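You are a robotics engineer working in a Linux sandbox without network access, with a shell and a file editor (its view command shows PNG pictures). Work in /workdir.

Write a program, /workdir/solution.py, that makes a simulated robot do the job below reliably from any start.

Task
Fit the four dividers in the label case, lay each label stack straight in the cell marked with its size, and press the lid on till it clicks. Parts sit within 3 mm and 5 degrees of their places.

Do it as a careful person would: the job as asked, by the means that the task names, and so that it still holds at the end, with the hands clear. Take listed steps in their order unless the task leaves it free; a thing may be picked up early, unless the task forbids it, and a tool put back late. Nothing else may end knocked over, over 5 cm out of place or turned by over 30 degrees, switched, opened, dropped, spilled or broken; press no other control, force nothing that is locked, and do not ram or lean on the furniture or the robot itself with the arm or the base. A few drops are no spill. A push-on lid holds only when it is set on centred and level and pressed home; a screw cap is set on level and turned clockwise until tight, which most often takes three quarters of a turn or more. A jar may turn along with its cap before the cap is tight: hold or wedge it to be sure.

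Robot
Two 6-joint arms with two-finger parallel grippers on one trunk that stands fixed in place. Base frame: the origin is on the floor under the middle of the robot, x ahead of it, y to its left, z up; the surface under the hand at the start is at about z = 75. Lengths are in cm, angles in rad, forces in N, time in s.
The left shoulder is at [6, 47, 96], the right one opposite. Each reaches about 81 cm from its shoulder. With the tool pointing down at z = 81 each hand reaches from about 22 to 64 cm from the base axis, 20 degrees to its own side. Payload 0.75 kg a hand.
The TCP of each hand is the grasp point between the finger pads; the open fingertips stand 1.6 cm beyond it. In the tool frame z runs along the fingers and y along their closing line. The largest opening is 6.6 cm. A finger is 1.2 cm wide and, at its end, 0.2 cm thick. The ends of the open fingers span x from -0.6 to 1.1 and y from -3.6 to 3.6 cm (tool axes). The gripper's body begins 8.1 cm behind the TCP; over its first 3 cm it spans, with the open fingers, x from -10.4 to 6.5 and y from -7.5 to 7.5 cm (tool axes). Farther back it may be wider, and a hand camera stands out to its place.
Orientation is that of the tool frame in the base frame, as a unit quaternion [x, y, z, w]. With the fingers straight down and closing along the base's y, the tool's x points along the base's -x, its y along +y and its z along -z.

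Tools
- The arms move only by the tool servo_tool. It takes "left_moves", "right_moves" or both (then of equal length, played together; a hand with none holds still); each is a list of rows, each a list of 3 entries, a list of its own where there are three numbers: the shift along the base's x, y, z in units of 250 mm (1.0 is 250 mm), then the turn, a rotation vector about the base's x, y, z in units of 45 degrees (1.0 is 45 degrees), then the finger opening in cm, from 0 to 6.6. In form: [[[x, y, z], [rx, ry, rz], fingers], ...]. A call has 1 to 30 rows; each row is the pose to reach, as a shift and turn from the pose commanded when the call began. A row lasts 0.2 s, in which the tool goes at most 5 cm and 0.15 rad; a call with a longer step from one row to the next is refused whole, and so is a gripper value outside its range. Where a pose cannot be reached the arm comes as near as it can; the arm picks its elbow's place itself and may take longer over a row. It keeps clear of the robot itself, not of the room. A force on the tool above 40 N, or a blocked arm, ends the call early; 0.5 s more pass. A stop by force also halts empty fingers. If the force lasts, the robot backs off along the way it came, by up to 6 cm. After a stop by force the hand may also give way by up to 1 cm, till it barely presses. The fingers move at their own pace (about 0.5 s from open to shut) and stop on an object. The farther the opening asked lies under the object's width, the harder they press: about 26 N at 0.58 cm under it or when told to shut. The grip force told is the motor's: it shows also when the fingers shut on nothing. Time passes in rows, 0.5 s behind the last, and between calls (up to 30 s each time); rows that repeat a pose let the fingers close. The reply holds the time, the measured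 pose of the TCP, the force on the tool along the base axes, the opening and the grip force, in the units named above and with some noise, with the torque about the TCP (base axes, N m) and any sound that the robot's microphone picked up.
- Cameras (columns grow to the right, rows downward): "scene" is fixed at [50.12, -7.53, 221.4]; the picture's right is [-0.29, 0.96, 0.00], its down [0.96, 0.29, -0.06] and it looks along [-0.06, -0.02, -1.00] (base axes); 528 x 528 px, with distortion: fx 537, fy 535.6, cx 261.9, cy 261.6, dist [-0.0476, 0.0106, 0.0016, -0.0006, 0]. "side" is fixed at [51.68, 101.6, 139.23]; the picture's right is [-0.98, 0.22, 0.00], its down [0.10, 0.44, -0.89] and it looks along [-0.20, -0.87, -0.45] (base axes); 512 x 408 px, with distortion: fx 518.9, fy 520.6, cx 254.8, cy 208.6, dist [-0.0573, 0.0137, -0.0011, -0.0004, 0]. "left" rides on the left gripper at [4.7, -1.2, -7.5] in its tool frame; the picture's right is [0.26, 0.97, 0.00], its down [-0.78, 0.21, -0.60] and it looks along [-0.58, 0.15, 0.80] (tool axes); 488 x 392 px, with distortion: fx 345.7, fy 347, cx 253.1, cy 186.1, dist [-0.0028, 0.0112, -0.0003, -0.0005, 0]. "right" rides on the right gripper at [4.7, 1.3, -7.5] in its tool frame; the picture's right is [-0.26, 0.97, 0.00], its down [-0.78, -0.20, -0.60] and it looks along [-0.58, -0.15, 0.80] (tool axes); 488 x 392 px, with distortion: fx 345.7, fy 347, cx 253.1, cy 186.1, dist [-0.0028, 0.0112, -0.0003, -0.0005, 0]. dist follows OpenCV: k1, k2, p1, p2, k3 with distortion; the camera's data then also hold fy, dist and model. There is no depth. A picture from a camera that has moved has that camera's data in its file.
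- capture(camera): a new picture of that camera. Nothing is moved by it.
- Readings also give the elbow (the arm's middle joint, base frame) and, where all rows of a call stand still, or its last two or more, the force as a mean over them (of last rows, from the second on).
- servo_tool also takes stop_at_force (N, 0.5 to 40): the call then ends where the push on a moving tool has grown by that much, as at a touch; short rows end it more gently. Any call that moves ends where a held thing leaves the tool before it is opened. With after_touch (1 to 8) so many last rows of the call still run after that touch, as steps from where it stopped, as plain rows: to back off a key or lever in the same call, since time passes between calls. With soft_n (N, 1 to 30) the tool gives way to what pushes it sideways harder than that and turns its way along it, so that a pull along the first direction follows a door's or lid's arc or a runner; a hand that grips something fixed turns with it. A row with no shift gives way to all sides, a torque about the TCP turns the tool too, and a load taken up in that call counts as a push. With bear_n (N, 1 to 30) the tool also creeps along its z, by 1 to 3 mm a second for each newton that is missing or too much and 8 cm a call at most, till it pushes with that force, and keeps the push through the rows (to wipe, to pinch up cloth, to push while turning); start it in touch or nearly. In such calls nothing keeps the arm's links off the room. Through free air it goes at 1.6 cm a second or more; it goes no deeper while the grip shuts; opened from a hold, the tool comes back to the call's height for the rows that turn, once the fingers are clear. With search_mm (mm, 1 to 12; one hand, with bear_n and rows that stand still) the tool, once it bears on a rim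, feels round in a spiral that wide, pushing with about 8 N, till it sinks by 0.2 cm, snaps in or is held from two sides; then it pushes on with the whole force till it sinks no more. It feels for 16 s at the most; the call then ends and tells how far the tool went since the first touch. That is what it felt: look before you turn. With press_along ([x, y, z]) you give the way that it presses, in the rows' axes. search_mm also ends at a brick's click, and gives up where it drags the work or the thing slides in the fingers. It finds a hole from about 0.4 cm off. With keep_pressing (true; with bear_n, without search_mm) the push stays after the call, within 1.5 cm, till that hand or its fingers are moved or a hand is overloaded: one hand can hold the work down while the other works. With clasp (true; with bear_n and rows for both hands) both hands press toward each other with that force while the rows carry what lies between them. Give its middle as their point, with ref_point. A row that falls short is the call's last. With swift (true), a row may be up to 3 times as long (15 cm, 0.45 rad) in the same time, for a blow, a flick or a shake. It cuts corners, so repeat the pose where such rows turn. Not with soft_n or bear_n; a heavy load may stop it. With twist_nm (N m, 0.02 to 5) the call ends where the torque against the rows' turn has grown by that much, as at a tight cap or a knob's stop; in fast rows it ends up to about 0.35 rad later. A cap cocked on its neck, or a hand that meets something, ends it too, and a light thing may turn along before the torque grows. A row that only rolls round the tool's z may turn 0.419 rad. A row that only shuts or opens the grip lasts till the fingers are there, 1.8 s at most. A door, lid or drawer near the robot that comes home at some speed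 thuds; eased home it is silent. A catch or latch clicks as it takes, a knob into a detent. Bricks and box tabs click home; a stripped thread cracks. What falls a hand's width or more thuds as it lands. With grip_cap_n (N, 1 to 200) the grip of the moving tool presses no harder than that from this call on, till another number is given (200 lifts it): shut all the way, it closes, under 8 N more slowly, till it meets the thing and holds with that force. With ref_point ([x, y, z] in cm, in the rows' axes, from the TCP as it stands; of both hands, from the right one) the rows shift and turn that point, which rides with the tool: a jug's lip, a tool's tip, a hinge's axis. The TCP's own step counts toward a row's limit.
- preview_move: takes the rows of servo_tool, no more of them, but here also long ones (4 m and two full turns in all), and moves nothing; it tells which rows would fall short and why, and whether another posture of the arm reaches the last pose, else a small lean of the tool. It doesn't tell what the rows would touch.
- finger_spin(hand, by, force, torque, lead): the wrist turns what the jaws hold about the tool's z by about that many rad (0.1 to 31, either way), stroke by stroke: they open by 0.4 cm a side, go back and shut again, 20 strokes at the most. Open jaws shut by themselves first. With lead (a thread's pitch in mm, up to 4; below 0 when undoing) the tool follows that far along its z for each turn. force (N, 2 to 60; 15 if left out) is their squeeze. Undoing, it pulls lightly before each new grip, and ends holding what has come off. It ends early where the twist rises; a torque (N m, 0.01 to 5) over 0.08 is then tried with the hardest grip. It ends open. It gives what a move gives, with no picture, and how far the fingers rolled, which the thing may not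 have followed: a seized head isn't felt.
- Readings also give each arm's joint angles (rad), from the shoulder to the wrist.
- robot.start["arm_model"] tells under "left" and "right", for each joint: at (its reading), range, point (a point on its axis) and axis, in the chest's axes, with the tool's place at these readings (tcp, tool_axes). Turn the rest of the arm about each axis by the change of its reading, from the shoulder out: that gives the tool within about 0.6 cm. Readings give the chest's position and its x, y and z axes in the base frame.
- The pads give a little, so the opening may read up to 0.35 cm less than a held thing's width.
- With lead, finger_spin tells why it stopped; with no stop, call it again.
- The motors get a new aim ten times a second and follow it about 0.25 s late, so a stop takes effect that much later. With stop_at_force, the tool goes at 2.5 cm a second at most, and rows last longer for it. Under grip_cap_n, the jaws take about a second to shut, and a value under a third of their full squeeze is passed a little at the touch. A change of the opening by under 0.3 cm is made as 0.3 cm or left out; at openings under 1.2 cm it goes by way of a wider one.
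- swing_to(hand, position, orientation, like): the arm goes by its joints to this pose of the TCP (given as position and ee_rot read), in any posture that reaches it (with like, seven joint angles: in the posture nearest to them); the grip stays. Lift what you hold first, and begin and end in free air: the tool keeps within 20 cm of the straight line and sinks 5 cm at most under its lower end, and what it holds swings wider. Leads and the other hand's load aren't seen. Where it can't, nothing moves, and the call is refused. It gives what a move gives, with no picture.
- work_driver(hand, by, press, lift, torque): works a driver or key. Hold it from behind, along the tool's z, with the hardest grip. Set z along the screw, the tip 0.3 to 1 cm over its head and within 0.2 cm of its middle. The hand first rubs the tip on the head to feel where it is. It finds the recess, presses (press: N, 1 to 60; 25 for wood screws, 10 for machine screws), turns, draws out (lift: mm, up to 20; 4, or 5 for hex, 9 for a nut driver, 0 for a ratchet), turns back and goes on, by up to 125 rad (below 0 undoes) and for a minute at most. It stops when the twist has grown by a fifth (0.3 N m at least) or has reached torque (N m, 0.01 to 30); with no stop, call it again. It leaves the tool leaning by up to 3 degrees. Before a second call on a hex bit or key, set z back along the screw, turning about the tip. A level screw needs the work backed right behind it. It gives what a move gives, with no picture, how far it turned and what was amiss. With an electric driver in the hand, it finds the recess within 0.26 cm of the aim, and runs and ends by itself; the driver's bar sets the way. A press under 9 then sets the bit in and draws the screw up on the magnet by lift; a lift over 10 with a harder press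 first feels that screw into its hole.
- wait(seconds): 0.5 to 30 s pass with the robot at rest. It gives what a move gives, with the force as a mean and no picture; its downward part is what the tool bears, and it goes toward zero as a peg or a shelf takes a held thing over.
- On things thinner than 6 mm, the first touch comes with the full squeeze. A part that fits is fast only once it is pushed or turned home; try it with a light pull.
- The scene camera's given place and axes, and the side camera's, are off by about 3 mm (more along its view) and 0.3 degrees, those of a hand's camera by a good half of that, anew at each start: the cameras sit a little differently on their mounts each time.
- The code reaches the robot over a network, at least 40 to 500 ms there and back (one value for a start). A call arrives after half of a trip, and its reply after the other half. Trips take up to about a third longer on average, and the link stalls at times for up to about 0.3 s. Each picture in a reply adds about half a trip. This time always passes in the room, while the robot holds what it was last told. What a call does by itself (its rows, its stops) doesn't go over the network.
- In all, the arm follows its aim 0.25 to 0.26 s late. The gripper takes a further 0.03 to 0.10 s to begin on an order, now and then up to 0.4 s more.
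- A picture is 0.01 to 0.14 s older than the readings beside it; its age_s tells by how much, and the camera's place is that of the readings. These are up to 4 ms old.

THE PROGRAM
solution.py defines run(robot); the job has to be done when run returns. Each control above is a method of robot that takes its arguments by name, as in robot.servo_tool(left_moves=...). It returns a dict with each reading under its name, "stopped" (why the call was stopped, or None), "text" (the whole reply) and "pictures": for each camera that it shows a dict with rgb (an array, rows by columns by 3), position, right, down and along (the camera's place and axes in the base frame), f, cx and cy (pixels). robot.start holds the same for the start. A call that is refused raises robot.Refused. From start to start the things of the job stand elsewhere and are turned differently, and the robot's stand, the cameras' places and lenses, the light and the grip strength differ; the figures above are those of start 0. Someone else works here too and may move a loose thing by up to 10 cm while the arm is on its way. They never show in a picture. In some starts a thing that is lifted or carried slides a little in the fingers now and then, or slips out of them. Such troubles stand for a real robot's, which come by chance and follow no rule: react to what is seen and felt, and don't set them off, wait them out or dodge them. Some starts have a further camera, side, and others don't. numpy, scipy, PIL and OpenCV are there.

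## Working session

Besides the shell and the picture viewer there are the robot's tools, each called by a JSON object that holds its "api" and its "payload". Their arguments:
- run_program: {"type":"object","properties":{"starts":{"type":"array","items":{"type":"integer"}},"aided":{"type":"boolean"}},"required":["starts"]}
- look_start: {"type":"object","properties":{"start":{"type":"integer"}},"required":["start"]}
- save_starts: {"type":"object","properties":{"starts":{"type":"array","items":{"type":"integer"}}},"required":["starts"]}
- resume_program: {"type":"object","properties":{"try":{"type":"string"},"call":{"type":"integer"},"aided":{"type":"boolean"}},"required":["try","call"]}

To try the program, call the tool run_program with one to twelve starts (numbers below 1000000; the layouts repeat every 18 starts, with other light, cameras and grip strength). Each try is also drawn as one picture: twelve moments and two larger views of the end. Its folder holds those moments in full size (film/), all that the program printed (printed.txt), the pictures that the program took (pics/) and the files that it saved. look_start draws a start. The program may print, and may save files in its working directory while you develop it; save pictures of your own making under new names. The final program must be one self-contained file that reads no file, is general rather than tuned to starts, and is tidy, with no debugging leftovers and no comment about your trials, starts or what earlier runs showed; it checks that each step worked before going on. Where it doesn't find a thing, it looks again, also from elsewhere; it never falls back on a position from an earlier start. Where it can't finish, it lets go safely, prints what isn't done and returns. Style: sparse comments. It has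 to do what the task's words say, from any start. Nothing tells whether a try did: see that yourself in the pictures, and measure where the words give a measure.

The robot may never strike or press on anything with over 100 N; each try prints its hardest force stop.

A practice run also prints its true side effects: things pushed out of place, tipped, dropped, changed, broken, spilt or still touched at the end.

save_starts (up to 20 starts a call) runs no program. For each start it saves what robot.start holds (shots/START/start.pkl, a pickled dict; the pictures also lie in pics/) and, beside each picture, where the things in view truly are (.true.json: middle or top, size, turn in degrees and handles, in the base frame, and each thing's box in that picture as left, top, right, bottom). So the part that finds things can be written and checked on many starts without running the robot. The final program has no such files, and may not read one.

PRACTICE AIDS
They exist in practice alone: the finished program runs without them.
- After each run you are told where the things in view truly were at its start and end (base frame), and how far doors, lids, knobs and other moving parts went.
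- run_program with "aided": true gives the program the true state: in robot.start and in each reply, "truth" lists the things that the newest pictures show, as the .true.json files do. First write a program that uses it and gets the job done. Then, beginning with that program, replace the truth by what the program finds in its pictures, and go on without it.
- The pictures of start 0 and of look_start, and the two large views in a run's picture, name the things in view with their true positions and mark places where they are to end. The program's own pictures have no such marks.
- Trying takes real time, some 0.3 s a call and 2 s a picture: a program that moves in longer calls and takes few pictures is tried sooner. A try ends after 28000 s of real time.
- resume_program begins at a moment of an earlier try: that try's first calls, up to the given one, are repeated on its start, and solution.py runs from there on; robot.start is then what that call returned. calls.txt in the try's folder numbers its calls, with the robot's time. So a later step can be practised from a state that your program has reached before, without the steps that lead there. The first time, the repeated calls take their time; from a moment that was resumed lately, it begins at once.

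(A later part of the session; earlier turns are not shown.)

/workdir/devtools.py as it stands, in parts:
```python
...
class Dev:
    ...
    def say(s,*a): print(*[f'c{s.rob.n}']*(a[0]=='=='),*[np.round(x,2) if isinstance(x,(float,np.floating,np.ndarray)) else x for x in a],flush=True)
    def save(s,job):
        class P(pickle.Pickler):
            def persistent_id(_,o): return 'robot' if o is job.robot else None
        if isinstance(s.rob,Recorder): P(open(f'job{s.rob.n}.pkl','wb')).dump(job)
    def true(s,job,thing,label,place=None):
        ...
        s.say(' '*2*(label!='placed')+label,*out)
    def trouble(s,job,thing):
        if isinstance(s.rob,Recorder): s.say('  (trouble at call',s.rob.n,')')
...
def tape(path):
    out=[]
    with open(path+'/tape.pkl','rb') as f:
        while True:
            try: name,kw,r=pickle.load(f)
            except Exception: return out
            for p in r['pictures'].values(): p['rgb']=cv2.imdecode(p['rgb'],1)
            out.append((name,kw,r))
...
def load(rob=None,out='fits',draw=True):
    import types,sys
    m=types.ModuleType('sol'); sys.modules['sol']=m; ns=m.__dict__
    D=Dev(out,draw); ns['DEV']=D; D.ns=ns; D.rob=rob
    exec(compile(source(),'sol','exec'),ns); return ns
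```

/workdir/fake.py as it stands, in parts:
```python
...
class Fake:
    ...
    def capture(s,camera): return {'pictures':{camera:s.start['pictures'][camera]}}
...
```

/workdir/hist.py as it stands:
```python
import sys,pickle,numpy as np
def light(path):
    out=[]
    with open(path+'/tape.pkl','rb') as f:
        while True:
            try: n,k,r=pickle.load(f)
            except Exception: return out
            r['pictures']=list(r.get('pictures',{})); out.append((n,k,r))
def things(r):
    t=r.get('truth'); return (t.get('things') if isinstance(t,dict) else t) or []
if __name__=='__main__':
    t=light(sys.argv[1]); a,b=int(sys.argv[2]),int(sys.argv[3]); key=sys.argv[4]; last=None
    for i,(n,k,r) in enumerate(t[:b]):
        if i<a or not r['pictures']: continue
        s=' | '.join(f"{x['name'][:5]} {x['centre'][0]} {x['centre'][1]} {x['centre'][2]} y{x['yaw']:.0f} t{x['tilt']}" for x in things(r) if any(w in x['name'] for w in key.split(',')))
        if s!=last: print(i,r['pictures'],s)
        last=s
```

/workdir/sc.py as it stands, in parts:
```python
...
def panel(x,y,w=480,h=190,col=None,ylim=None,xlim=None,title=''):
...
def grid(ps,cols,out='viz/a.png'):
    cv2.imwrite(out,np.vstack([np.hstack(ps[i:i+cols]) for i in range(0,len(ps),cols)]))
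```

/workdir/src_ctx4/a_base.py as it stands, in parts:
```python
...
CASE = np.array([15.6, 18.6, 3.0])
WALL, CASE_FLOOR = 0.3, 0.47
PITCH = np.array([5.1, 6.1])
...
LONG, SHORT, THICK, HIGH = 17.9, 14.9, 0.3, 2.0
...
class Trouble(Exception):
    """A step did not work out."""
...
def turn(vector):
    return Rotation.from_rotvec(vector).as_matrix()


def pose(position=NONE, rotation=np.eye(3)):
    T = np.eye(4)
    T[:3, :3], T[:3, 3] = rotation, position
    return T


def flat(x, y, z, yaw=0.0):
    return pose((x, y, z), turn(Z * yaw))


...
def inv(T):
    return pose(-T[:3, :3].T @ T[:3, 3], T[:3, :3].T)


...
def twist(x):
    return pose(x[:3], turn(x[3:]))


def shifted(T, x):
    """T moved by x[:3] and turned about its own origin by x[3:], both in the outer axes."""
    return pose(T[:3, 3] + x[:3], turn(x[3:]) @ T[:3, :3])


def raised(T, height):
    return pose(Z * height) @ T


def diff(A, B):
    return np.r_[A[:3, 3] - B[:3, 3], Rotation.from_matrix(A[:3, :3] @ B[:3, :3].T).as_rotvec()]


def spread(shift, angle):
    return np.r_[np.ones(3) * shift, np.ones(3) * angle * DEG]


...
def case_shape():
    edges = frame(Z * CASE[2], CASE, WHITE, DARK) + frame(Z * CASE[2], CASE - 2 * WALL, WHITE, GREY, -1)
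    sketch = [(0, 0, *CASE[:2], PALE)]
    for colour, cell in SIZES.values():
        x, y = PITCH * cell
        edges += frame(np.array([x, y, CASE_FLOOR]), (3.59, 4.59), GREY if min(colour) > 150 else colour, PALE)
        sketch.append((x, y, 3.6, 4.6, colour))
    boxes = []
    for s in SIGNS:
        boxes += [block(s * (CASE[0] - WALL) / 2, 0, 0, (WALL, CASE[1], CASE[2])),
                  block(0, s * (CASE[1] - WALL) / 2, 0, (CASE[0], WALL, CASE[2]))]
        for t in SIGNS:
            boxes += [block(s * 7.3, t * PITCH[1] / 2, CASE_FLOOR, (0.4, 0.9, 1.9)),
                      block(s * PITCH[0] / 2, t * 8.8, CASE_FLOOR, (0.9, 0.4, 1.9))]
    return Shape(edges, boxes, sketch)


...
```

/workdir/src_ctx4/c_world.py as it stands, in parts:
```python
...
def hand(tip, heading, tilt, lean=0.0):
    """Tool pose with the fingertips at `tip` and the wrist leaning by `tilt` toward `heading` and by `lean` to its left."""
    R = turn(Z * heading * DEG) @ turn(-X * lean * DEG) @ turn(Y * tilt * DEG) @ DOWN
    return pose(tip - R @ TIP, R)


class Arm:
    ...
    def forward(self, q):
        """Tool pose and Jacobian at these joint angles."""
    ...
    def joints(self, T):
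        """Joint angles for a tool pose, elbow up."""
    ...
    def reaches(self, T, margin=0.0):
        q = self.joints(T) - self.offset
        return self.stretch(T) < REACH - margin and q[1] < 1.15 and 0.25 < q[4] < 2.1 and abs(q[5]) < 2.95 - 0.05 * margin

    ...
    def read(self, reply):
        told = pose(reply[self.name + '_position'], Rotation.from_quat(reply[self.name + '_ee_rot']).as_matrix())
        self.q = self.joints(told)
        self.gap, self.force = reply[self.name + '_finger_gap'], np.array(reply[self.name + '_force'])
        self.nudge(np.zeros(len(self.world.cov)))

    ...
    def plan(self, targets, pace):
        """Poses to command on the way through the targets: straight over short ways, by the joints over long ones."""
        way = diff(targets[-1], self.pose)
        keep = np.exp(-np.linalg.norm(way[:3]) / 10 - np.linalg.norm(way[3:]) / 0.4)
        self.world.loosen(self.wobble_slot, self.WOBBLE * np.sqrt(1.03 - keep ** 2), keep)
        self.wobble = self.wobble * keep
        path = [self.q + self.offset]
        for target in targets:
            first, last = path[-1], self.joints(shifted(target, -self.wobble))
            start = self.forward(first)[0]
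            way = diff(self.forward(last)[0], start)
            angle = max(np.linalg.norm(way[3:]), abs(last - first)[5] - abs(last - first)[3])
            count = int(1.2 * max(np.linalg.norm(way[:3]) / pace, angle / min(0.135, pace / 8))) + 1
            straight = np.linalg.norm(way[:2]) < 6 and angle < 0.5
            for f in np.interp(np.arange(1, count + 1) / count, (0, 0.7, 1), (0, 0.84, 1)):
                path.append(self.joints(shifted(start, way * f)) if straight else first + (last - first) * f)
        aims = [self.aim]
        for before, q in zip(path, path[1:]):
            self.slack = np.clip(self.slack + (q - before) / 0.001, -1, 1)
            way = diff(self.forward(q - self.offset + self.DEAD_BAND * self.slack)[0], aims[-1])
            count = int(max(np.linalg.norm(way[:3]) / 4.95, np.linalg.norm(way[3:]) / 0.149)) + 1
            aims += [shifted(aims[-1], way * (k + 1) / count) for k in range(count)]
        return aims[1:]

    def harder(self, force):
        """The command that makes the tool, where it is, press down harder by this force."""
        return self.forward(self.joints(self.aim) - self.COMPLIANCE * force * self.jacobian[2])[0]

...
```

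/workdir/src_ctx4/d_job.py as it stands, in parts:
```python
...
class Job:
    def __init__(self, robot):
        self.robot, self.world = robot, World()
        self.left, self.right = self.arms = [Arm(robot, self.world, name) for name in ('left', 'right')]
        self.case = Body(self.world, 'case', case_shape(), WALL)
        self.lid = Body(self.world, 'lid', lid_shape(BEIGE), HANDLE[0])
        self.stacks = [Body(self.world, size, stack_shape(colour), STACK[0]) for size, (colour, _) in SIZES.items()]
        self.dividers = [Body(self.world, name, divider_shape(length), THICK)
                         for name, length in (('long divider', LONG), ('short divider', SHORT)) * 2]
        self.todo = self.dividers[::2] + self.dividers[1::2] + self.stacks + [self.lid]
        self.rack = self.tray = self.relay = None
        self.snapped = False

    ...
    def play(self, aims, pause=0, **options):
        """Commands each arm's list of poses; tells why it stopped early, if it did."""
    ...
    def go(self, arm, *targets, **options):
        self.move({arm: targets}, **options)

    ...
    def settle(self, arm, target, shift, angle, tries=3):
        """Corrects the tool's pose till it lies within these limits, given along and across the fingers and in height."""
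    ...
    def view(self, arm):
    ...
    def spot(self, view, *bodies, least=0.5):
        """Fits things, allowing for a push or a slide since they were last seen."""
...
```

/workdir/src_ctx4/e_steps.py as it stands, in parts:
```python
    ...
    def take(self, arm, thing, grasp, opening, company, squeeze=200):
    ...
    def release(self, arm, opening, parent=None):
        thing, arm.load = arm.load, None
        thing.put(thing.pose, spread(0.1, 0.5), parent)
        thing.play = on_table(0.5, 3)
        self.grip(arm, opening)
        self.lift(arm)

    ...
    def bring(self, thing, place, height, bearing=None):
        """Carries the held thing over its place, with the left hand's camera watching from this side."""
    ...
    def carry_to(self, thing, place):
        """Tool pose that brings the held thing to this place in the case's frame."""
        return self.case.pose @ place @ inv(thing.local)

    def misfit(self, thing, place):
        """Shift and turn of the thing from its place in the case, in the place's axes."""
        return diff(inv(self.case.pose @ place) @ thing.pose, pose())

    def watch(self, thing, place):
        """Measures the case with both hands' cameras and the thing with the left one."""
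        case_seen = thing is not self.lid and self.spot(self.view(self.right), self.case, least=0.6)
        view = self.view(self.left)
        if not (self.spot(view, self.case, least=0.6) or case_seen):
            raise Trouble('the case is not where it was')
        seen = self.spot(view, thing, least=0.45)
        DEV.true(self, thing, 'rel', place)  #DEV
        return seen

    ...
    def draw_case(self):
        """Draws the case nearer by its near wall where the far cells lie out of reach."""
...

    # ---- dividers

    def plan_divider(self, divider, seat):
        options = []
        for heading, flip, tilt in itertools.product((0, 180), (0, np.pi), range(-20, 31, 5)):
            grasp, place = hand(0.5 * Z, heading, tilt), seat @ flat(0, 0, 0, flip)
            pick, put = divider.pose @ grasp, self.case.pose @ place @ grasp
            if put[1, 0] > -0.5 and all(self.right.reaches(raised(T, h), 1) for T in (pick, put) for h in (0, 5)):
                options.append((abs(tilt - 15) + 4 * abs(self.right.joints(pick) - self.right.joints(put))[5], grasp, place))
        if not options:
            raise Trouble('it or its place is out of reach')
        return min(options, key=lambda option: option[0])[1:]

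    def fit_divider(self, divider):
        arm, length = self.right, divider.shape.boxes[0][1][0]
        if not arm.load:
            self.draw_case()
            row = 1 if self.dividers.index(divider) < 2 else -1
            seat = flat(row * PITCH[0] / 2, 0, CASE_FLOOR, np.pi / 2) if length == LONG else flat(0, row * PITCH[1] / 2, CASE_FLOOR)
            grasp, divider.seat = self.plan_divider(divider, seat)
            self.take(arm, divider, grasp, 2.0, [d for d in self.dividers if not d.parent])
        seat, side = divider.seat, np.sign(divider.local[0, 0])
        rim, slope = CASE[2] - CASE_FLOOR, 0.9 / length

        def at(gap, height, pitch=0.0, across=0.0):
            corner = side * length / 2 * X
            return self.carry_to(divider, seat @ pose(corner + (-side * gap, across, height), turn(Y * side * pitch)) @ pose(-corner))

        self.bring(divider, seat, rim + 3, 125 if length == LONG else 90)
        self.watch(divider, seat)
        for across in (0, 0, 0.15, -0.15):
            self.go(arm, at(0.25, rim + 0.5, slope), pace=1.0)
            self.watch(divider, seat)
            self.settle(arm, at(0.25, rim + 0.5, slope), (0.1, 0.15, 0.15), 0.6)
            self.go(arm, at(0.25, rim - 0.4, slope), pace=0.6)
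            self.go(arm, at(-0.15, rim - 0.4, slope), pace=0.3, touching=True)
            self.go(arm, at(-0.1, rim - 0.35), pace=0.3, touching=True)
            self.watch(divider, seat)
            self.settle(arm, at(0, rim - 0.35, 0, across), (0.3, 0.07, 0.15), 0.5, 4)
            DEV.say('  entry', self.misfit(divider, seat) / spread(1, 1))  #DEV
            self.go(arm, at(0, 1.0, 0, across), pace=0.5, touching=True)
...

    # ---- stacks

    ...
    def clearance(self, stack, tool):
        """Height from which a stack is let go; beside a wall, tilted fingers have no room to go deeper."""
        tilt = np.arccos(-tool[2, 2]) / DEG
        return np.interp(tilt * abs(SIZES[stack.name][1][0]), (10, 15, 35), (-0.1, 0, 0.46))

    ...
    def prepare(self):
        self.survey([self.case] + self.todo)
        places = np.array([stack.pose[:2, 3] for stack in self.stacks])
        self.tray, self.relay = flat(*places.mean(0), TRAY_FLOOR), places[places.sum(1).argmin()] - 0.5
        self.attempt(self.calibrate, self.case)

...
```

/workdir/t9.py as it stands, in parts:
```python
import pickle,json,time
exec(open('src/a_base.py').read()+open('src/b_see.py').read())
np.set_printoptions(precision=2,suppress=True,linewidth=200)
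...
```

View /workdir/viz/a.png

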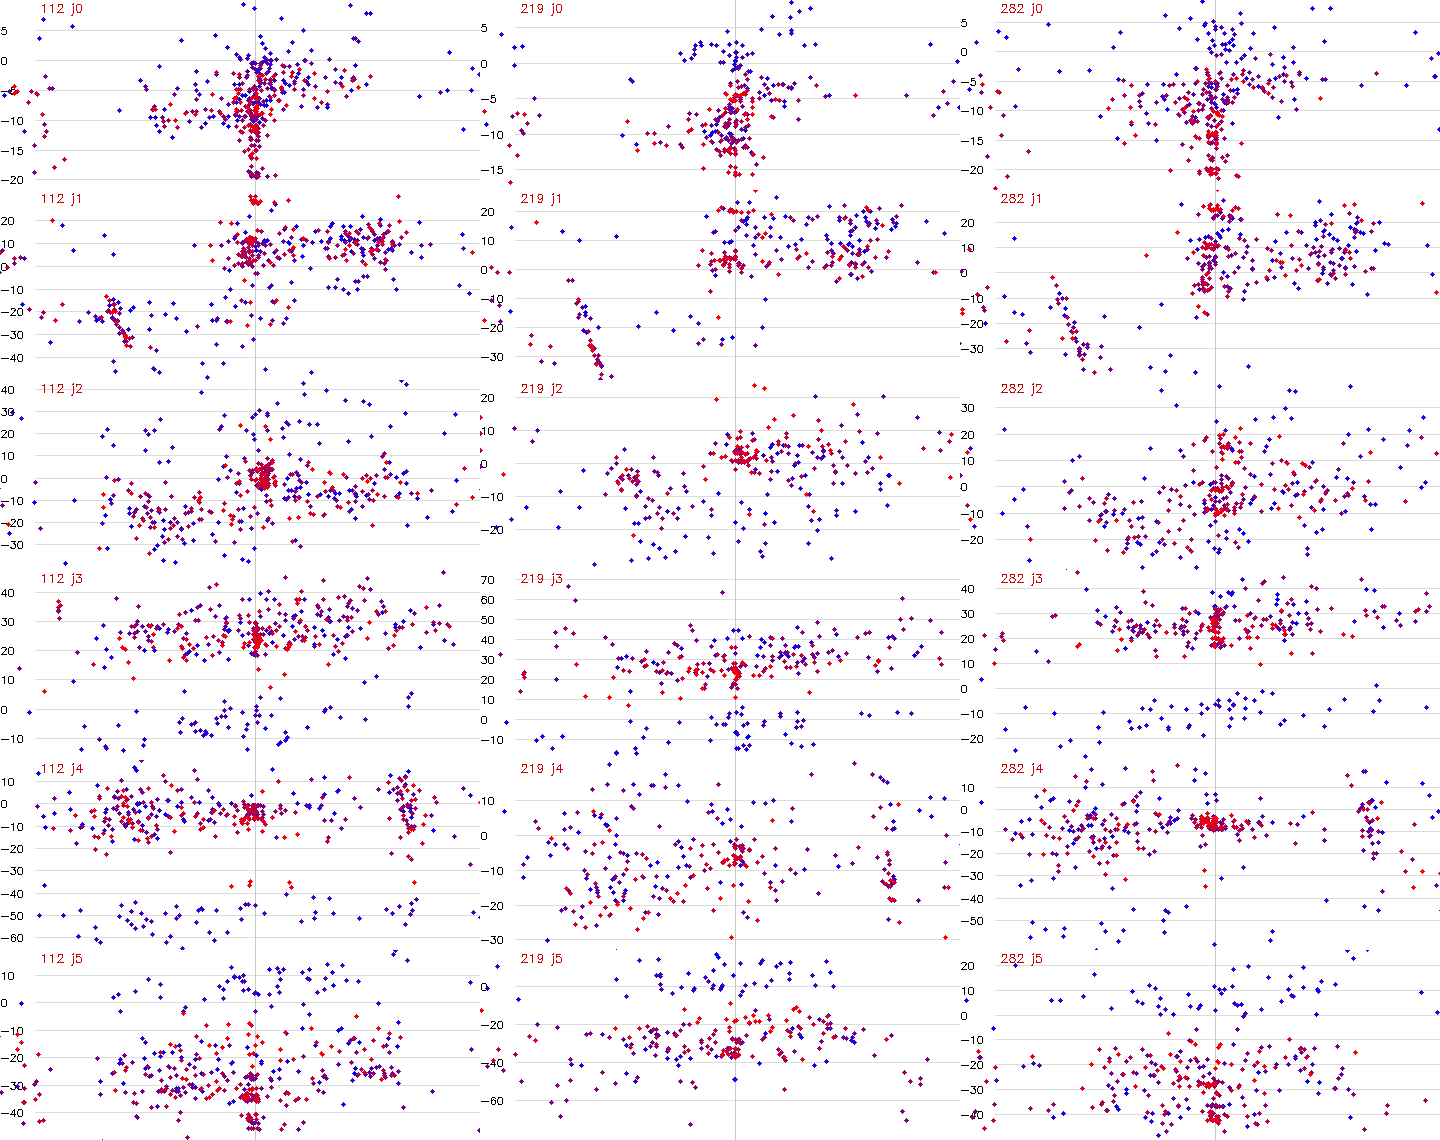

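```bash
cd /workdir && export OMP_NUM_THREADS=1 && cat > t19.py <<'E'
import pickle,numpy as np,sc
np.set_printoptions(precision=1,suppress=True,linewidth=200)
D=pickle.load(open('t17.pkl','rb')); ps=[]
# small moves: measured step against commanded step, signed by the previous direction of the joint
for j in (0,1,2,4):
    for runs in (['112'],['219'],['282','151']):
        X,Y,C=[],[],[]
        for run in runs:
            R=D['runs/011_start'+run]
            for a,b in zip(R,R[1:]):
                da=(a['q']-a['q0'])[j]*1e3; c=(b['path'][-1]-b['path'][0])*1e3; m=(b['q']-b['q0'])*1e3
                if abs(da)<2.5 or abs(c).max()>90 or len(b['path'])<2 or abs(a['F'][2])>4 or abs(b['F'][2])>4: continue
                s=np.sign(da); X.append(c[j]*s); Y.append((c[j]-m[j])*s); C.append((200,0,0) if s>0 else (0,0,220))
        L=(12,60,35,0,30)[j]
        ps.append(sc.panel(X,Y,col=C,h=260,xlim=(-L,L),ylim=(-(10,40,20,0,10)[j],(4,10,8,0,6)[j]),title=f'{runs} j{j} x+-{L}'))
sc.grid(ps,3)
E
python t19.py
```

```text
(no output)
```

View /workdir/viz/a.png

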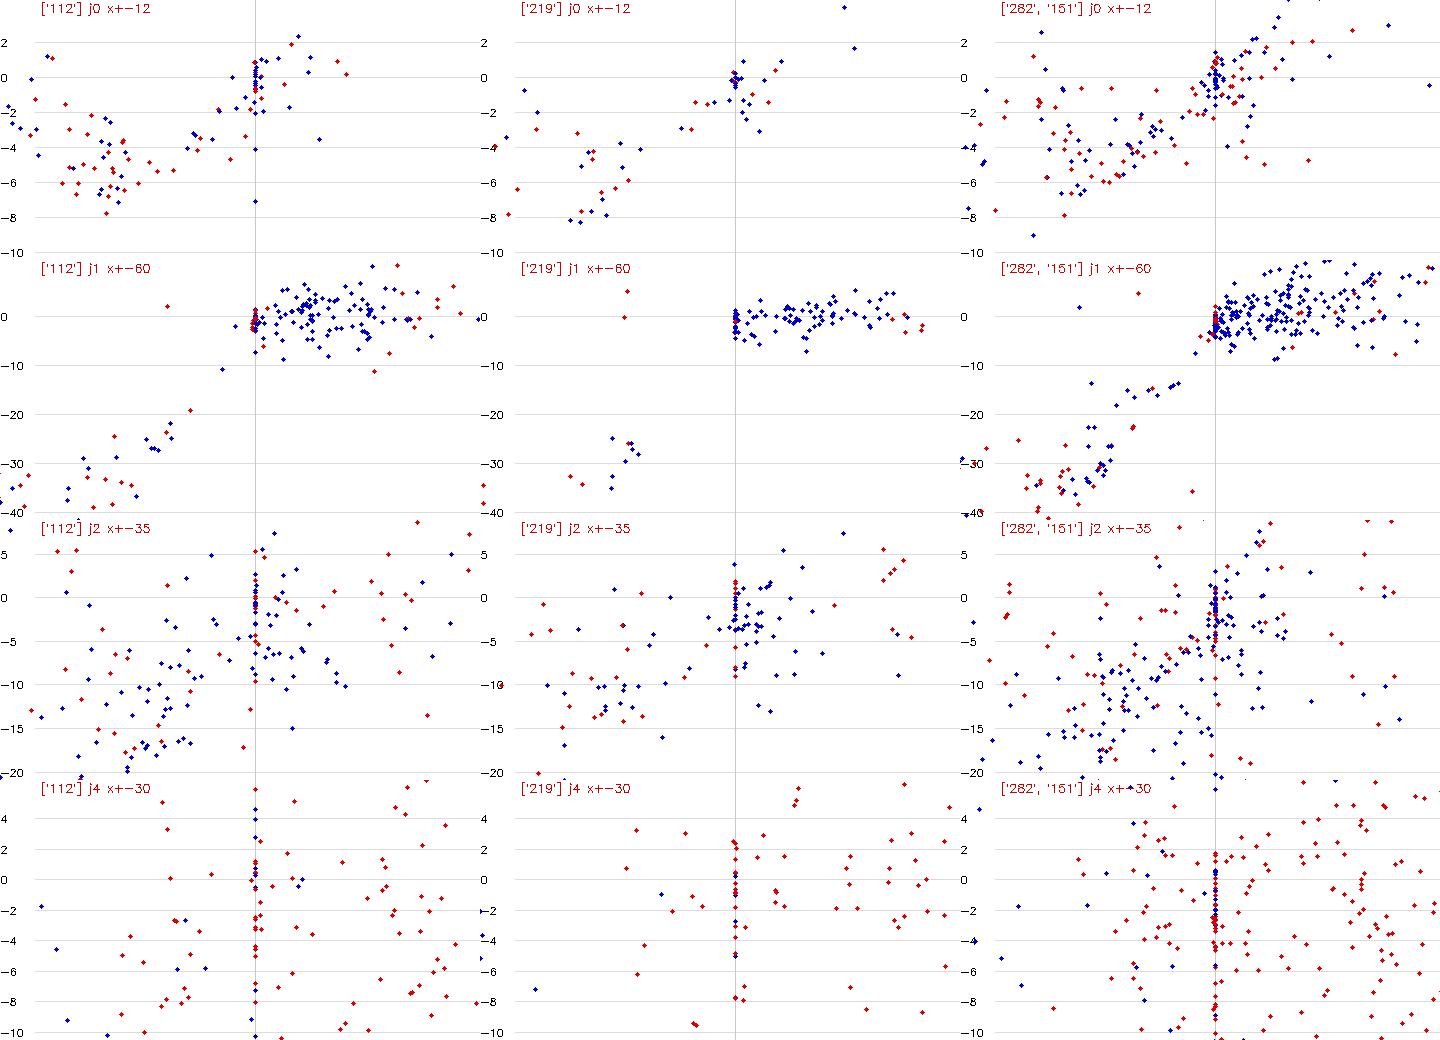

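```bash
cd /workdir && export OMP_NUM_THREADS=1 && cat > t20.py <<'E'
import hist,numpy as np,devtools
t=hist.light('runs/011_start112')
print({k:v for k,v in t[30][2].items() if k not in('truth',)})
print({k:v for k,v in t[31][2].items() if k not in('truth',)})
t=devtools.tape('runs/011_start131'); ns=devtools.load(None,'viz/fits')
from scipy.spatial.transform import Rotation
P=lambda r:ns['pose'](r['right_position'],Rotation.from_quat(r['right_ee_rot']).as_matrix())
al=ns['unit'](np.array([-0.5765,-0.1533,0.8025])); ri=ns['unit'](np.cross(al,[0,0,1])); M=ns['pose']((4.7,1.25,-7.5),np.c_[ri,np.cross(al,ri),al])
last=None
for i,(n,k,r) in enumerate(t[:140]):
    if n=='servo_tool': last=r; nn=len(k.get('right_moves',[]))
    if n=='capture' and k['camera']=='right':
        p=r['pictures']['right']; C=ns['pose'](p['position'],np.stack([p['right'],p['down'],p['along']],1))
        print(i,nn,ns['diff'](C@ns['inv'](M),P(last))*[10,10,10,57.3,57.3,57.3],p.get('age_s'),r.get('time',0)-last['time'])
E
python t20.py
```

```text
{'stopped': None, 'text': "time: 59.2\nleft_position: [42.11, 2.39, 89.07]\nleft_ee_rot: [0.549, 0.821, -0.081, 0.135]\nleft_force: [-5.0, 5.7, 0.0]\nleft_wrist_torque: [0.04, 0.02, -0.01]\nleft_finger_gap: 6.61\nleft_grip_force: 0.1\nleft_joint angles: [0.862, 0.635, 0.0, 1.223, 0.099, 0.981, -0.36]\nleft_elbow: [20.7, 29.8, 116.61]\nright_position: [53.25, -12.45, 82.68]\nright_ee_rot: [0.721, 0.686, 0.083, -0.062]\nright_force: [0.3, 0.7, 2.0]\nright_wrist_torque: [-0.09, 0.06, 0.03]\nright_finger_gap: 0.21\nright_grip_force: 31.5\nright_joint angles: [0.579, 0.876, 0.0, 0.979, 0.168, 1.148, 2.142]\nright_elbow: [28.51, -32.31, 110.61]\nleft joints allow a turn about the tool's z of: [2.618, -3.316]\nright joints allow a turn about the tool's z of: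 [0.873, -5.061]\nchest position: [0.01, 0.02, 95.99]\nchest axes: [[1.0, 0.0, 0.0], [0.0, 1.0, 0.0], [0.0, 0.0, 1.0]]", 'time': 59.2, 'left_position': [42.11, 2.39, 89.07], 'left_ee_rot': [0.549, 0.821, -0.081, 0.135], 'left_force': [-5.0, 5.7, 0.0], 'left_wrist_torque': [0.04, 0.02, -0.01], 'left_finger_gap': 6.61, 'left_grip_force': 0.1, 'left_joint angles': [0.862, 0.635, 0.0, 1.223, 0.099, 0.981, -0.36], 'left_elbow': [20.7, 29.8, 116.61], 'right_position': [53.25, -12.45, 82.68], 'right_ee_rot': [0.721, 0.686, 0.083, -0.062], 'right_force': [0.3, 0.7, 2.0], 'right_wrist_torque': [-0.09, 0.06, 0.03], 'right_finger_gap': 0.21, 'right_grip_force': 31.5, 'right_joint angles': [0.579, 0.876, 0.0, 0.979, 0.168, 1.148, 2.142], 'right_elbow': [28.51, -32.31, 110.61], "left joints allow a turn about the tool's z of": [2.618, -3.316], "right joints allow a turn about the tool's z of": [0.873, -5.061], 'chest position': [0.01, 0.02, 95.99], 'chest axes': [[1.0, 0.0, 0.0], [0.0, 1.0, 0.0], [0.0, 0.0, 1.0]], 'pictures': []}
{'stopped': None, 'text': 'taken', 'taken': '', 'pictures': ['right']}
4 29 [ 0.44 -0.7   0.2   0.01 -0.1   0.15] 0.026 -14.8
7 11 [ 0.22 -0.46  0.27  0.03 -0.1   0.12] 0.045 -22.1
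11 14 [ 0.17 -0.35  0.35  0.06 -0.11  0.05] 0.031 -32.4
13 3 [ 0.25 -0.76  0.21  0.06 -0.14  0.14] 0.028 -33.8
24 22 [ 0.   -0.64  0.15  0.08 -0.08  0.14] 0.048 -52.0
26 3 [ 0.01 -0.27  0.22 -0.   -0.12  0.19] 0.017 -53.5
33 26 [ 0.23 -0.29  0.14 -0.02 -0.06  0.13] 0.029 -65.5
36 3 [ 0.21 -0.55  0.39 -0.03 -0.14  0.16] 0.043 -67.6
42 2 [ 0.28 -0.55  0.23 -0.01 -0.05  0.06] 0.045 -72.0
50 4 [ 0.05 -0.71  0.21  0.07 -0.06  0.  ] 0.05 -78.6
55 4 [ 0.35 -0.67  0.39  0.02 -0.09  0.09] 0.034 -82.5
58 26 [ 0.04 -0.81  0.48 -0.03 -0.13  0.06] 0.018 -88.7
60 4 [ 0.34 -0.39  0.5   0.01 -0.04  0.16] 0.034 -90.2
69 3 [ 0.29 -0.54  0.62  0.02 -0.06  0.16] 0.026 -99.6
71 20 [ 0.24 -0.55  0.13 -0.01 -0.09  0.06] 0.04 -104.3
73 4 [ 0.02 -0.49  0.33  0.02 -0.15  0.14] 0.026 -105.9
80 26 [ 0.23 -0.77  0.43 -0.02 -0.08  0.09] 0.018 -117.8
83 3 [ 0.2  -0.62  0.29  0.   -0.1   0.09] 0.034 -119.5
89 3 [ 0.29 -0.67  0.74 -0.01 -0.09  0.18] 0.025 -124.1
97 4 [ 0.23 -0.64  0.24  0.03 -0.01  0.17] 0.026 -130.8
101 1 [ 0.11 -0.75  0.3  -0.04 -0.21  0.09] 0.046 -133.7
109 5 [ 0.36 -0.76  0.31 -0.01 -0.06  0.16] 0.044 -141.0
120 29 [ 0.32 -0.59  0.29  0.05 -0.    0.11] 0.03 -163.3
123 3 [ 0.54 -0.44  0.67 -0.11 -0.08  0.16] 0.031 -165.9
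130 5 [ 0.06 -0.46  0.23 -0.11 -0.12  0.17] 0.049 -172.6
```

```bash
cd /workdir && grep -h -A9 -m3 "^  press" runs/011_start282/log.txt | cut -c1-150 | head -40; grep -h "^placed" runs/011_start*/log.txt | awk 'NR<=4 || (NR>14 && NR<=18)' | cut -c1-150; for s in 112 151 219 242 262 282 323; do grep "^placed" runs/011_start$s/log.txt | head -4 | cut -c1-100; done
```

```text
  press [-0.9 -1.4  9.5] [ 44.05 -11.78  77.55] False
  press [ 2.5  0.1 16.1] [ 44.06 -11.78  77.53] False
  fit23 r case n86 share 0.99 rms 0.12 sur 2 
  fit24 l case n468 share 0.95 rms 0.27 sur 2 
  fit25 l long  n70 share 0.89 rms 0.25 sur 2 
  rel [-0.09  0.   -0.    0.38  0.12  0.09] true [-0.01  0.05 -0.07] 0 0
  t62 c37 r n1 [ 44.1 -11.7  77.5] err [0. 0. 0.] [0. 0. 0.] F [ 1. -0.  8.] g 0.22  
  t63 c38 r n1 [ 43.9 -11.8  77.4] err [0. 0. 0.] [0. 0. 0.] F [ 1. -0.  1.] g 1.32  
  t65 c39 r n4 [ 43.8 -11.6  80.2] err [-1.5  2.4 -1.9] [-0.2  0.2  0.4] F [ 0.  0. -2.] g 1.32  
  fit26 r case n185 share 1.00 rms 0.15 sur 2 
  fit27 l case n492 share 0.96 rms 0.27 sur 0 
--
  press [-4.  -4.2  8.7] [ 39.   -11.63  77.38] False
  press [-2.1 -1.  11.1] [ 39.01 -11.63  77.38] False
  fit41 r case n69 share 0.99 rms 0.20 sur 1 
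  fit42 l case n403 share 0.90 rms 0.25 sur 2 
  fit43 l long  n53 share 0.81 rms 0.29 sur 0 
  rel [-0.01  0.07 -0.06  0.28  0.09  0.16] true [-0.09  0.05 -0.07] 0 0
  t100 c68 r n1 [ 39.  -11.6  77.4] err [ 0.1  0.1 -0. ] [ 0.1 -0.1 -0.2] F [-4. -3.  4.] g 0.22  
  t101 c69 r n1 [ 39.1 -11.5  77.4] err [0. 0. 0.] [0. 0. 0.] F [-0.  1.  2.] g 1.32  
  t102 c70 r n4 [ 39.2 -11.5  80.4] err [ 1.3  0.3 -0.4] [-0.2 -0.1 -0. ] F [ 1. -0. -3.] g 1.32  
  fit44 r case n157 share 1.00 rms 0.20 sur 1 
placed [ 0.05 -0.02 -0.02  0.57 -0.08 -0.01] true [ 0.07 -0.04 -0.07] 0 0
placed [ 0.04  0.   -0.07  0.63 -0.07 -0.06] true [-0.06 -0.06 -0.07] 0 0
placed [ 0.01 -0.02 -0.08  0.25 -0.26  0.32] true [ 0.04 -0.04 -0.07] 0 0
placed [ 0.02 -0.02 -0.06 -0.01 -0.02 -0.21] true [-0.04  0.04 -0.07] 0 0
placed [-0.05 -0.03  0.07  0.38 -0.57 -0.27] true [0.   0.   0.02] 0 0
placed [ 0.75  0.1   0.21  0.79  0.86 -0.3 ] true [ 1.4   0.05 -0.07] -1 9
placed [-0.06  0.    0.03  0.5   0.24  0.29] true [-0.02  0.06 -0.07] 0 0
placed [-0.15  0.29 -0.53 -0.08  0.41  0.08] true [-0.03  0.05 -0.07] 0 0
placed [ 0.05 -0.02 -0.02  0.57 -0.08 -0.01] true [ 0.07 -0.04 -0.07] 0 0
placed [ 0.04  0.   -0.07  0.63 -0.07 -0.06] true [-0.06 -0.06 -0.07] 0 0
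placed [ 0.01 -0.02 -0.08  0.25 -0.26  0.32] true [ 0.04 -0.04 -0.07] 0 0
placed [ 0.02 -0.02 -0.06 -0.01 -0.02 -0.21] true [-0.04  0.04 -0.07] 0 0
placed [-0.06  0.    0.03  0.5   0.24  0.29] true [-0.02  0.06 -0.07] 0 0
placed [-0.15  0.29 -0.53 -0.08  0.41  0.08] true [-0.03  0.05 -0.07] 0 0
placed [ 0.01 -0.04 -0.06 -0.45 -0.24  0.27] true [ 0.1  -0.05 -0.07] 0 0
placed [ 0.04  0.03 -0.02 -0.39 -0.31  0.08] true [ 0.   -0.05 -0.07] 0 0
placed [-0.57  0.1  -0.08  1.11 -0.2  -0.13] true [ 0.03  0.07 -0.07] 0 0
placed [-0.05  0.03 -0.08  0.44  0.03 -0.06] true [-0.03 -0.07 -0.07] 0 0
placed [ 0.06  0.04 -0.04  0.06 -0.29  0.18] true [ 0.07  0.07 -0.07] 0 0
placed [ 0.    0.05 -0.03  0.46 -0.12  0.02] true [-0.08  0.02 -0.07] 0 0
placed [-0.06  0.06 -0.07  0.18  0.17  0.32] true [-0.06 -0.05 -0.07] 0 0
placed [ 0.02  0.02 -0.06  0.3   0.22 -0.03] true [ 0.05 -0.05 -0.07] 0 0
placed [-0.03 -0.07 -0.09  0.08 -0.21  0.09] true [ 0.   -0.05 -0.07] 0 0
placed [-0.04 -0.05 -0.05 -0.02 -0.16  0.09] true [-0.05 -0.05 -0.07] 0 0
placed [-0.31  0.    0.    0.85 -0.13  0.05] true [ 0.   -0.05 -0.07] 1 0
placed [-0.1   0.03 -0.    0.61  0.41  0.16] true [ 0.    0.05 -0.07] 0 0
placed [ 0.    0.09  0.02 -0.27 -0.3   0.23] true [ 0.    0.05 -0.07] 0 0
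placed [-0.06  0.01 -0.05  0.23 -0.28 -0.03] true [ 0.05  0.05 -0.07] 0 0
placed [-0.1   0.04 -0.03  0.73  0.15  0.09] true [-0.01  0.05 -0.07] 0 0
placed [-0.02  0.08 -0.08  0.62  0.12  0.04] true [-0.09  0.05 -0.07] 0 0
placed [ 0.    0.   -0.06 -0.3  -0.15  0.05] true [-0.05 -0.05 -0.07] 0 0
placed [-0.05 -0.08 -0.07 -0.08 -0.3   0.23] true [-0.05 -0.05 -0.07] 0 0
placed [-0.18  0.11 -0.1   0.88  0.35  0.34] true [-0.04  0.05 -0.07] 0 0
placed [-0.13  0.08 -0.06  0.55  0.5   0.37] true [-0.03  0.04 -0.07] 0 0
placed [ 0.13  0.01 -0.07  0.39 -0.07 -0.  ] true [-0.02  0.06 -0.07] 0 0
placed [ 0.03  0.   -0.05  0.11 -0.12 -0.04] true [ 0.01  0.04 -0.07] 0 0
```

```bash
cd /workdir && export OMP_NUM_THREADS=1 && python - <<'E'
import re
def sub(f,a,b):
    s=open(f).read(); assert s.count(a)==1,(f,a,s.count(a)); open(f,'w').write(s.replace(a,b))
A,C,D,E='src/a_base.py','src/c_world.py','src/d_job.py','src/e_steps.py'
sub(A,"WALL, CASE_FLOOR = 0.3, 0.47","WALL, CASE_FLOOR, DEPTH = 0.3, 0.4, 2.6")
sub(A,"np.array([x, y, CASE_FLOOR]), (3.59","np.array([x, y, CASE_FLOOR + 0.07]), (3.59")
sub(E,"(-0.1, 0, 0.46))","(-0.03, 0.07, 0.53))")
sub(C,"""        for before, q in zip(path, path[1:]):
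            self.slack = np.clip(self.slack + (q - before) / 0.001, -1, 1)
            way = diff(self.forward(q - self.offset + self.DEAD_BAND * self.slack)[0], aims[-1])
            count = int(max(np.linalg.norm(way[:3]) / 4.95, np.linalg.norm(way[3:]) / 0.149)) + 1
            aims += [shifted(aims[-1], way * (k + 1) / count) for k in range(count)]
""","""        for before, after in zip(path, path[1:]):
            slack, self.slack = self.slack, np.clip(self.slack + (after - before) / 0.001, -1, 1)
            reverses = pace < 2.5 and (self.DEAD_BAND * abs(self.slack - slack)).max() > 0.01
            for q in (before, after) if reverses else (after,):
                way = diff(self.forward(q - self.offset + self.DEAD_BAND * self.slack)[0], aims[-1])
                count = int(max(np.linalg.norm(way[:3]) / 4.95, np.linalg.norm(way[3:]) / 0.149)) + 1
                aims += [shifted(aims[-1], way * (k + 1) / count) for k in range(count)]
""")
s=open(E).read()
a=s.index("    # ---- dividers"); b=s.index("    # ---- stacks")
new='''    # ---- dividers

    def seat(self, divider):
        row = 1 if self.dividers.index(divider) < 2 else -1
        if divider.length == LONG:
            return flat(row * PITCH[0] / 2, 0, CASE_FLOOR, row * np.pi / 2)
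        return flat(0, row * PITCH[1] / 2, CASE_FLOOR)

    def slanted(self, divider, gap, height, slope=0.0, across=0.0):
        """A place over the seat, given by the divider's leading lower corner: its gap to the wall and its height."""
        half = divider.length / 2
        return self.seat(divider) @ pose((gap - half - 0.05, across, height), turn(-Y * slope)) @ pose(half * X)

    def rest(self, divider):
        """A place beside the slots where the divider lies on the far rim and on the floor or a long divider."""
        gap, (reach, height) = 1.2, (1.2, 0) if divider.length == LONG else (4.8, HIGH)
        slope = (DEPTH - height) / (divider.length + 0.1 - reach)
        return self.slanted(divider, gap, height - (reach - gap) * slope, np.arctan(slope), np.sign(inv(self.seat(divider))[1, 3]))

    def take_divider(self, divider):
        arm, options = self.right, []
        for heading, flip, tilt in itertools.product((0, 180), (0, np.pi), range(-20, 31, 5)):
            grasp = hand(0.5 * Z, heading, tilt)
            pick = divider.pose @ flat(0, 0, 0, flip) @ grasp
            put, rest = (self.case.pose @ place(divider) @ grasp for place in (self.seat, self.rest))
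            if put[1, 0] > -0.5 and all(arm.reaches(raised(T, h), 1) for T in (pick, put, rest) for h in (0, 4)):
                options.append((abs(tilt - 15) + 4 * abs(arm.joints(pick) - arm.joints(put))[5], grasp, flip))
        if not options:
            raise Trouble('it or its place is out of reach')
        _, grasp, flip = min(options, key=lambda option: option[0])
        divider.local = divider.local @ flat(0, 0, 0, flip)
        self.take(arm, divider, grasp, 2.0, [self.case] if divider.parent else [d for d in self.dividers if not d.parent])

    def gauge(self, divider):
        """Presses the held divider down at its rest, which sets its slope and height in the fingers."""
        arm, rest = self.right, self.rest(divider)
        self.bring(divider, rest, 5.0 - rest[2, 3] + 1.5, 125 if divider.length == LONG else 90)
        self.check_case(arm)
        DEV.true(self, divider, 'held', self.seat(divider))  #DEV
        self.go(arm, self.carry_to(divider, raised(rest, 1)), pace=1.0)
        self.go(arm, self.carry_to(divider, rest), pace=0.6, touching=True)
        self.play({arm: [arm.harder(force) for force in (4, 8, 11)]}, pause=1)
        DEV.say('  bear', arm.force, self.misfit(divider, rest) / spread(1, 1))  #DEV
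        self.go(arm, arm.pose, touching=True)
        self.check_case(arm)
        off = self.misfit(divider, rest)
        DEV.say('  rest', off / spread(1, 1))  #DEV
        divider.put(self.case.pose @ rest @ twist(off * (1, 1, 0, 1, 0, 1)), spread(0.03, 0.2), arm)
        DEV.true(self, divider, 'gauged', self.seat(divider))  #DEV

    def drop_in(self, divider, across=0.0):
        """Slides one end to its wall, levels the divider between rim and ribs, and lets the ribs guide it down."""
        arm, height, slope = self.right, 2.25, 0.7 / divider.length

        def at(*place):
            return self.carry_to(divider, self.slanted(divider, *place))

        self.go(arm, raised(arm.pose, 0.5), at(0.8, height, slope, across), pace=0.6)
        self.settle(arm, at(0.8, height, slope, across), (0.3, 0.15, 0.12), 0.7)
        self.go(arm, at(-0.55, height, slope, across), pace=0.4, touching=True)
        self.check_case(arm)
        DEV.true(self, divider, 'pushed', self.seat(divider))  #DEV
        divider.local = divider.local @ pose(-self.misfit(divider, self.slanted(divider, 0, height, slope))[0] * X)
        self.go(arm, at(-0.15, height, 0, across), pace=0.25, touching=True)
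        self.check_case(arm)
        DEV.true(self, divider, 'level', self.seat(divider))  #DEV
        self.settle(arm, at(0, height - 0.05, 0, across), (0.3, 0.08, 0.25), 0.5)
        DEV.say('  entry', self.misfit(divider, self.seat(divider)) / spread(1, 1))  #DEV
        DEV.peek(self, divider, 'entry', self.seat(divider))  #DEV
        self.release(arm, 1.3, self.case)

    def fit_divider(self, divider):
        if not self.right.load:
            self.draw_case()
            self.take_divider(divider)
        self.gauge(divider)
        self.drop_in(divider)

'''
open(E,'w').write(s[:a]+new+s[b:])
sub(E,'''    def watch(self, thing, place):''','''    def check_case(self, arm):
        if not self.spot(self.view(arm), self.case, least=0.6):
            raise Trouble('the case is not where it was')

    def watch(self, thing, place):''')
sub(D,"""        self.todo = self.dividers[::2]""","""        for divider, length in zip(self.dividers, (LONG, SHORT) * 2):
            divider.length = length
        self.todo = self.dividers[::2]""")
sub('devtools.py',"    def trouble(s,job,thing):","""    def peek(s,job,thing,label,place=None):
        if getattr(s,'peeking',False): s.rob.capture(camera='scene'); s.true(job,thing,label,place)
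    def trouble(s,job,thing):""")
E
cat > exp.py <<'E'
import numpy as np
def truth_pose(ns,job,d,rob):
    tr=rob.last['truth']; tr=tr.get('things') if isinstance(tr,dict) else tr
    t=min([t for t in tr if t['name']==d.name],key=lambda t:np.linalg.norm(t['centre']-d.pose[:3,3]-[0,0,1])); return t
def main(ns,robot):
    D=ns['DEV']; D.peeking=True; job=ns['Job'](robot); job.prepare(); arm=job.right
    for k,offs in ((0,(0,0.15,-0.15,0.25,-0.25,0)),(2,(0,)),(1,(0,0.15,-0.15,0.25,-0.25,0))):
        d=job.dividers[k]; seat=job.seat(d); D.save(job)
        for a in offs:
            D.say('==',d.name,a)
            if not d.parent: job.draw_case()
            job.take_divider(d); job.gauge(d); job.drop_in(d,a)
            d.put(job.case.pose@seat,np.array([.2,.2,.3,.01,.03,.02]),job.case); d.play=np.array([.1,.1,.1,.01,.01,.01])
            job.watch(d,seat); D.true(job,d,'placed',seat); t=truth_pose(ns,job,d,robot); D.say('truth',t['centre'],t['tilt'])
            if t['tilt']>20: return
E
```

```text
(no output)
```

{"api": "run_program", "payload": {"starts": [0], "aided": true}}

```text
start 0: the program ran to its end; ended at 205 s after 125 calls; force stops 0; side effects: divider long is still touched; picture: runs/012_start0/film.png
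truly, at the start (base frame, cm): label case middle [46.7, -11.6, 76.5], turned -89.0 degrees; long divider middle [42.6, -27.8, 76.4], turned 2.0 degrees; short divider middle [42.7, -31.3, 76.4], turned 2.0 degrees; long divider middle [42.8, -34.8, 76.4], turned 2.0 degrees; short divider middle [42.9, -38.3, 76.4], turned 2.0 degrees; label stack middle [43.8, 6.3, 76.5], turned -86.0 degrees; label stack middle [37.7, 22.6, 76.5], turned -93.0 degrees; label stack middle [49.9, 14.7, 76.5], turned -92.0 degrees; label stack middle [37.7, 6.4, 76.5], turned -96.0 degrees; label stack middle [49.9, 22.8, 76.5], turned -83.0 degrees; label stack middle [49.9, 6.3, 76.5], turned -94.0 degrees; label stack middle [43.8, 22.6, 76.5], turned -83.0 degrees; label stack middle [37.7, 14.3, 76.5], turned -85.0 degrees; label stack middle [43.8, 14.5, 76.5], turned -90.0 degrees; case lid middle [43.4, -51.9, 77.0], turned -88.0 degrees; label stack tray middle [43.8, 14.5, 75.6], turned -90.0 degrees
truly, at the end (base frame, cm): label case middle [46.9, -13.7, 76.5], turned -93.0 degrees; long divider middle [49.4, -13.9, 77.9], turned -93.0 degrees; short divider middle [42.7, -31.3, 76.4], turned 2.0 degrees; long divider middle [42.8, -34.8, 76.4], turned 2.0 degrees; short divider middle [42.9, -38.3, 76.4], turned 2.0 degrees; label stack middle [43.8, 6.3, 76.5], turned -86.0 degrees; label stack middle [37.7, 22.6, 76.5], turned -93.0 degrees; label stack middle [49.9, 14.7, 76.5], turned -92.0 degrees; label stack middle [37.7, 6.4, 76.5], turned -96.0 degrees; label stack middle [49.9, 22.8, 76.5], turned -83.0 degrees; label stack middle [49.9, 6.3, 76.5], turned -94.0 degrees; label stack middle [43.8, 22.6, 76.5], turned -83.0 degrees; label stack middle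 [37.7, 14.3, 76.5], turned -85.0 degrees; label stack middle [43.8, 14.5, 76.5], turned -90.0 degrees; case lid middle [43.4, -51.9, 77.0], turned -88.0 degrees; pink rag middle [62.0, -9.3, 75.2], its own corners [[58.3, -4.2, 75.0], [57.9, -14.4, 75.1], [61.8, -16.4, 75.4], [68.6, -4.2, 75.4]], 75% lying open
```

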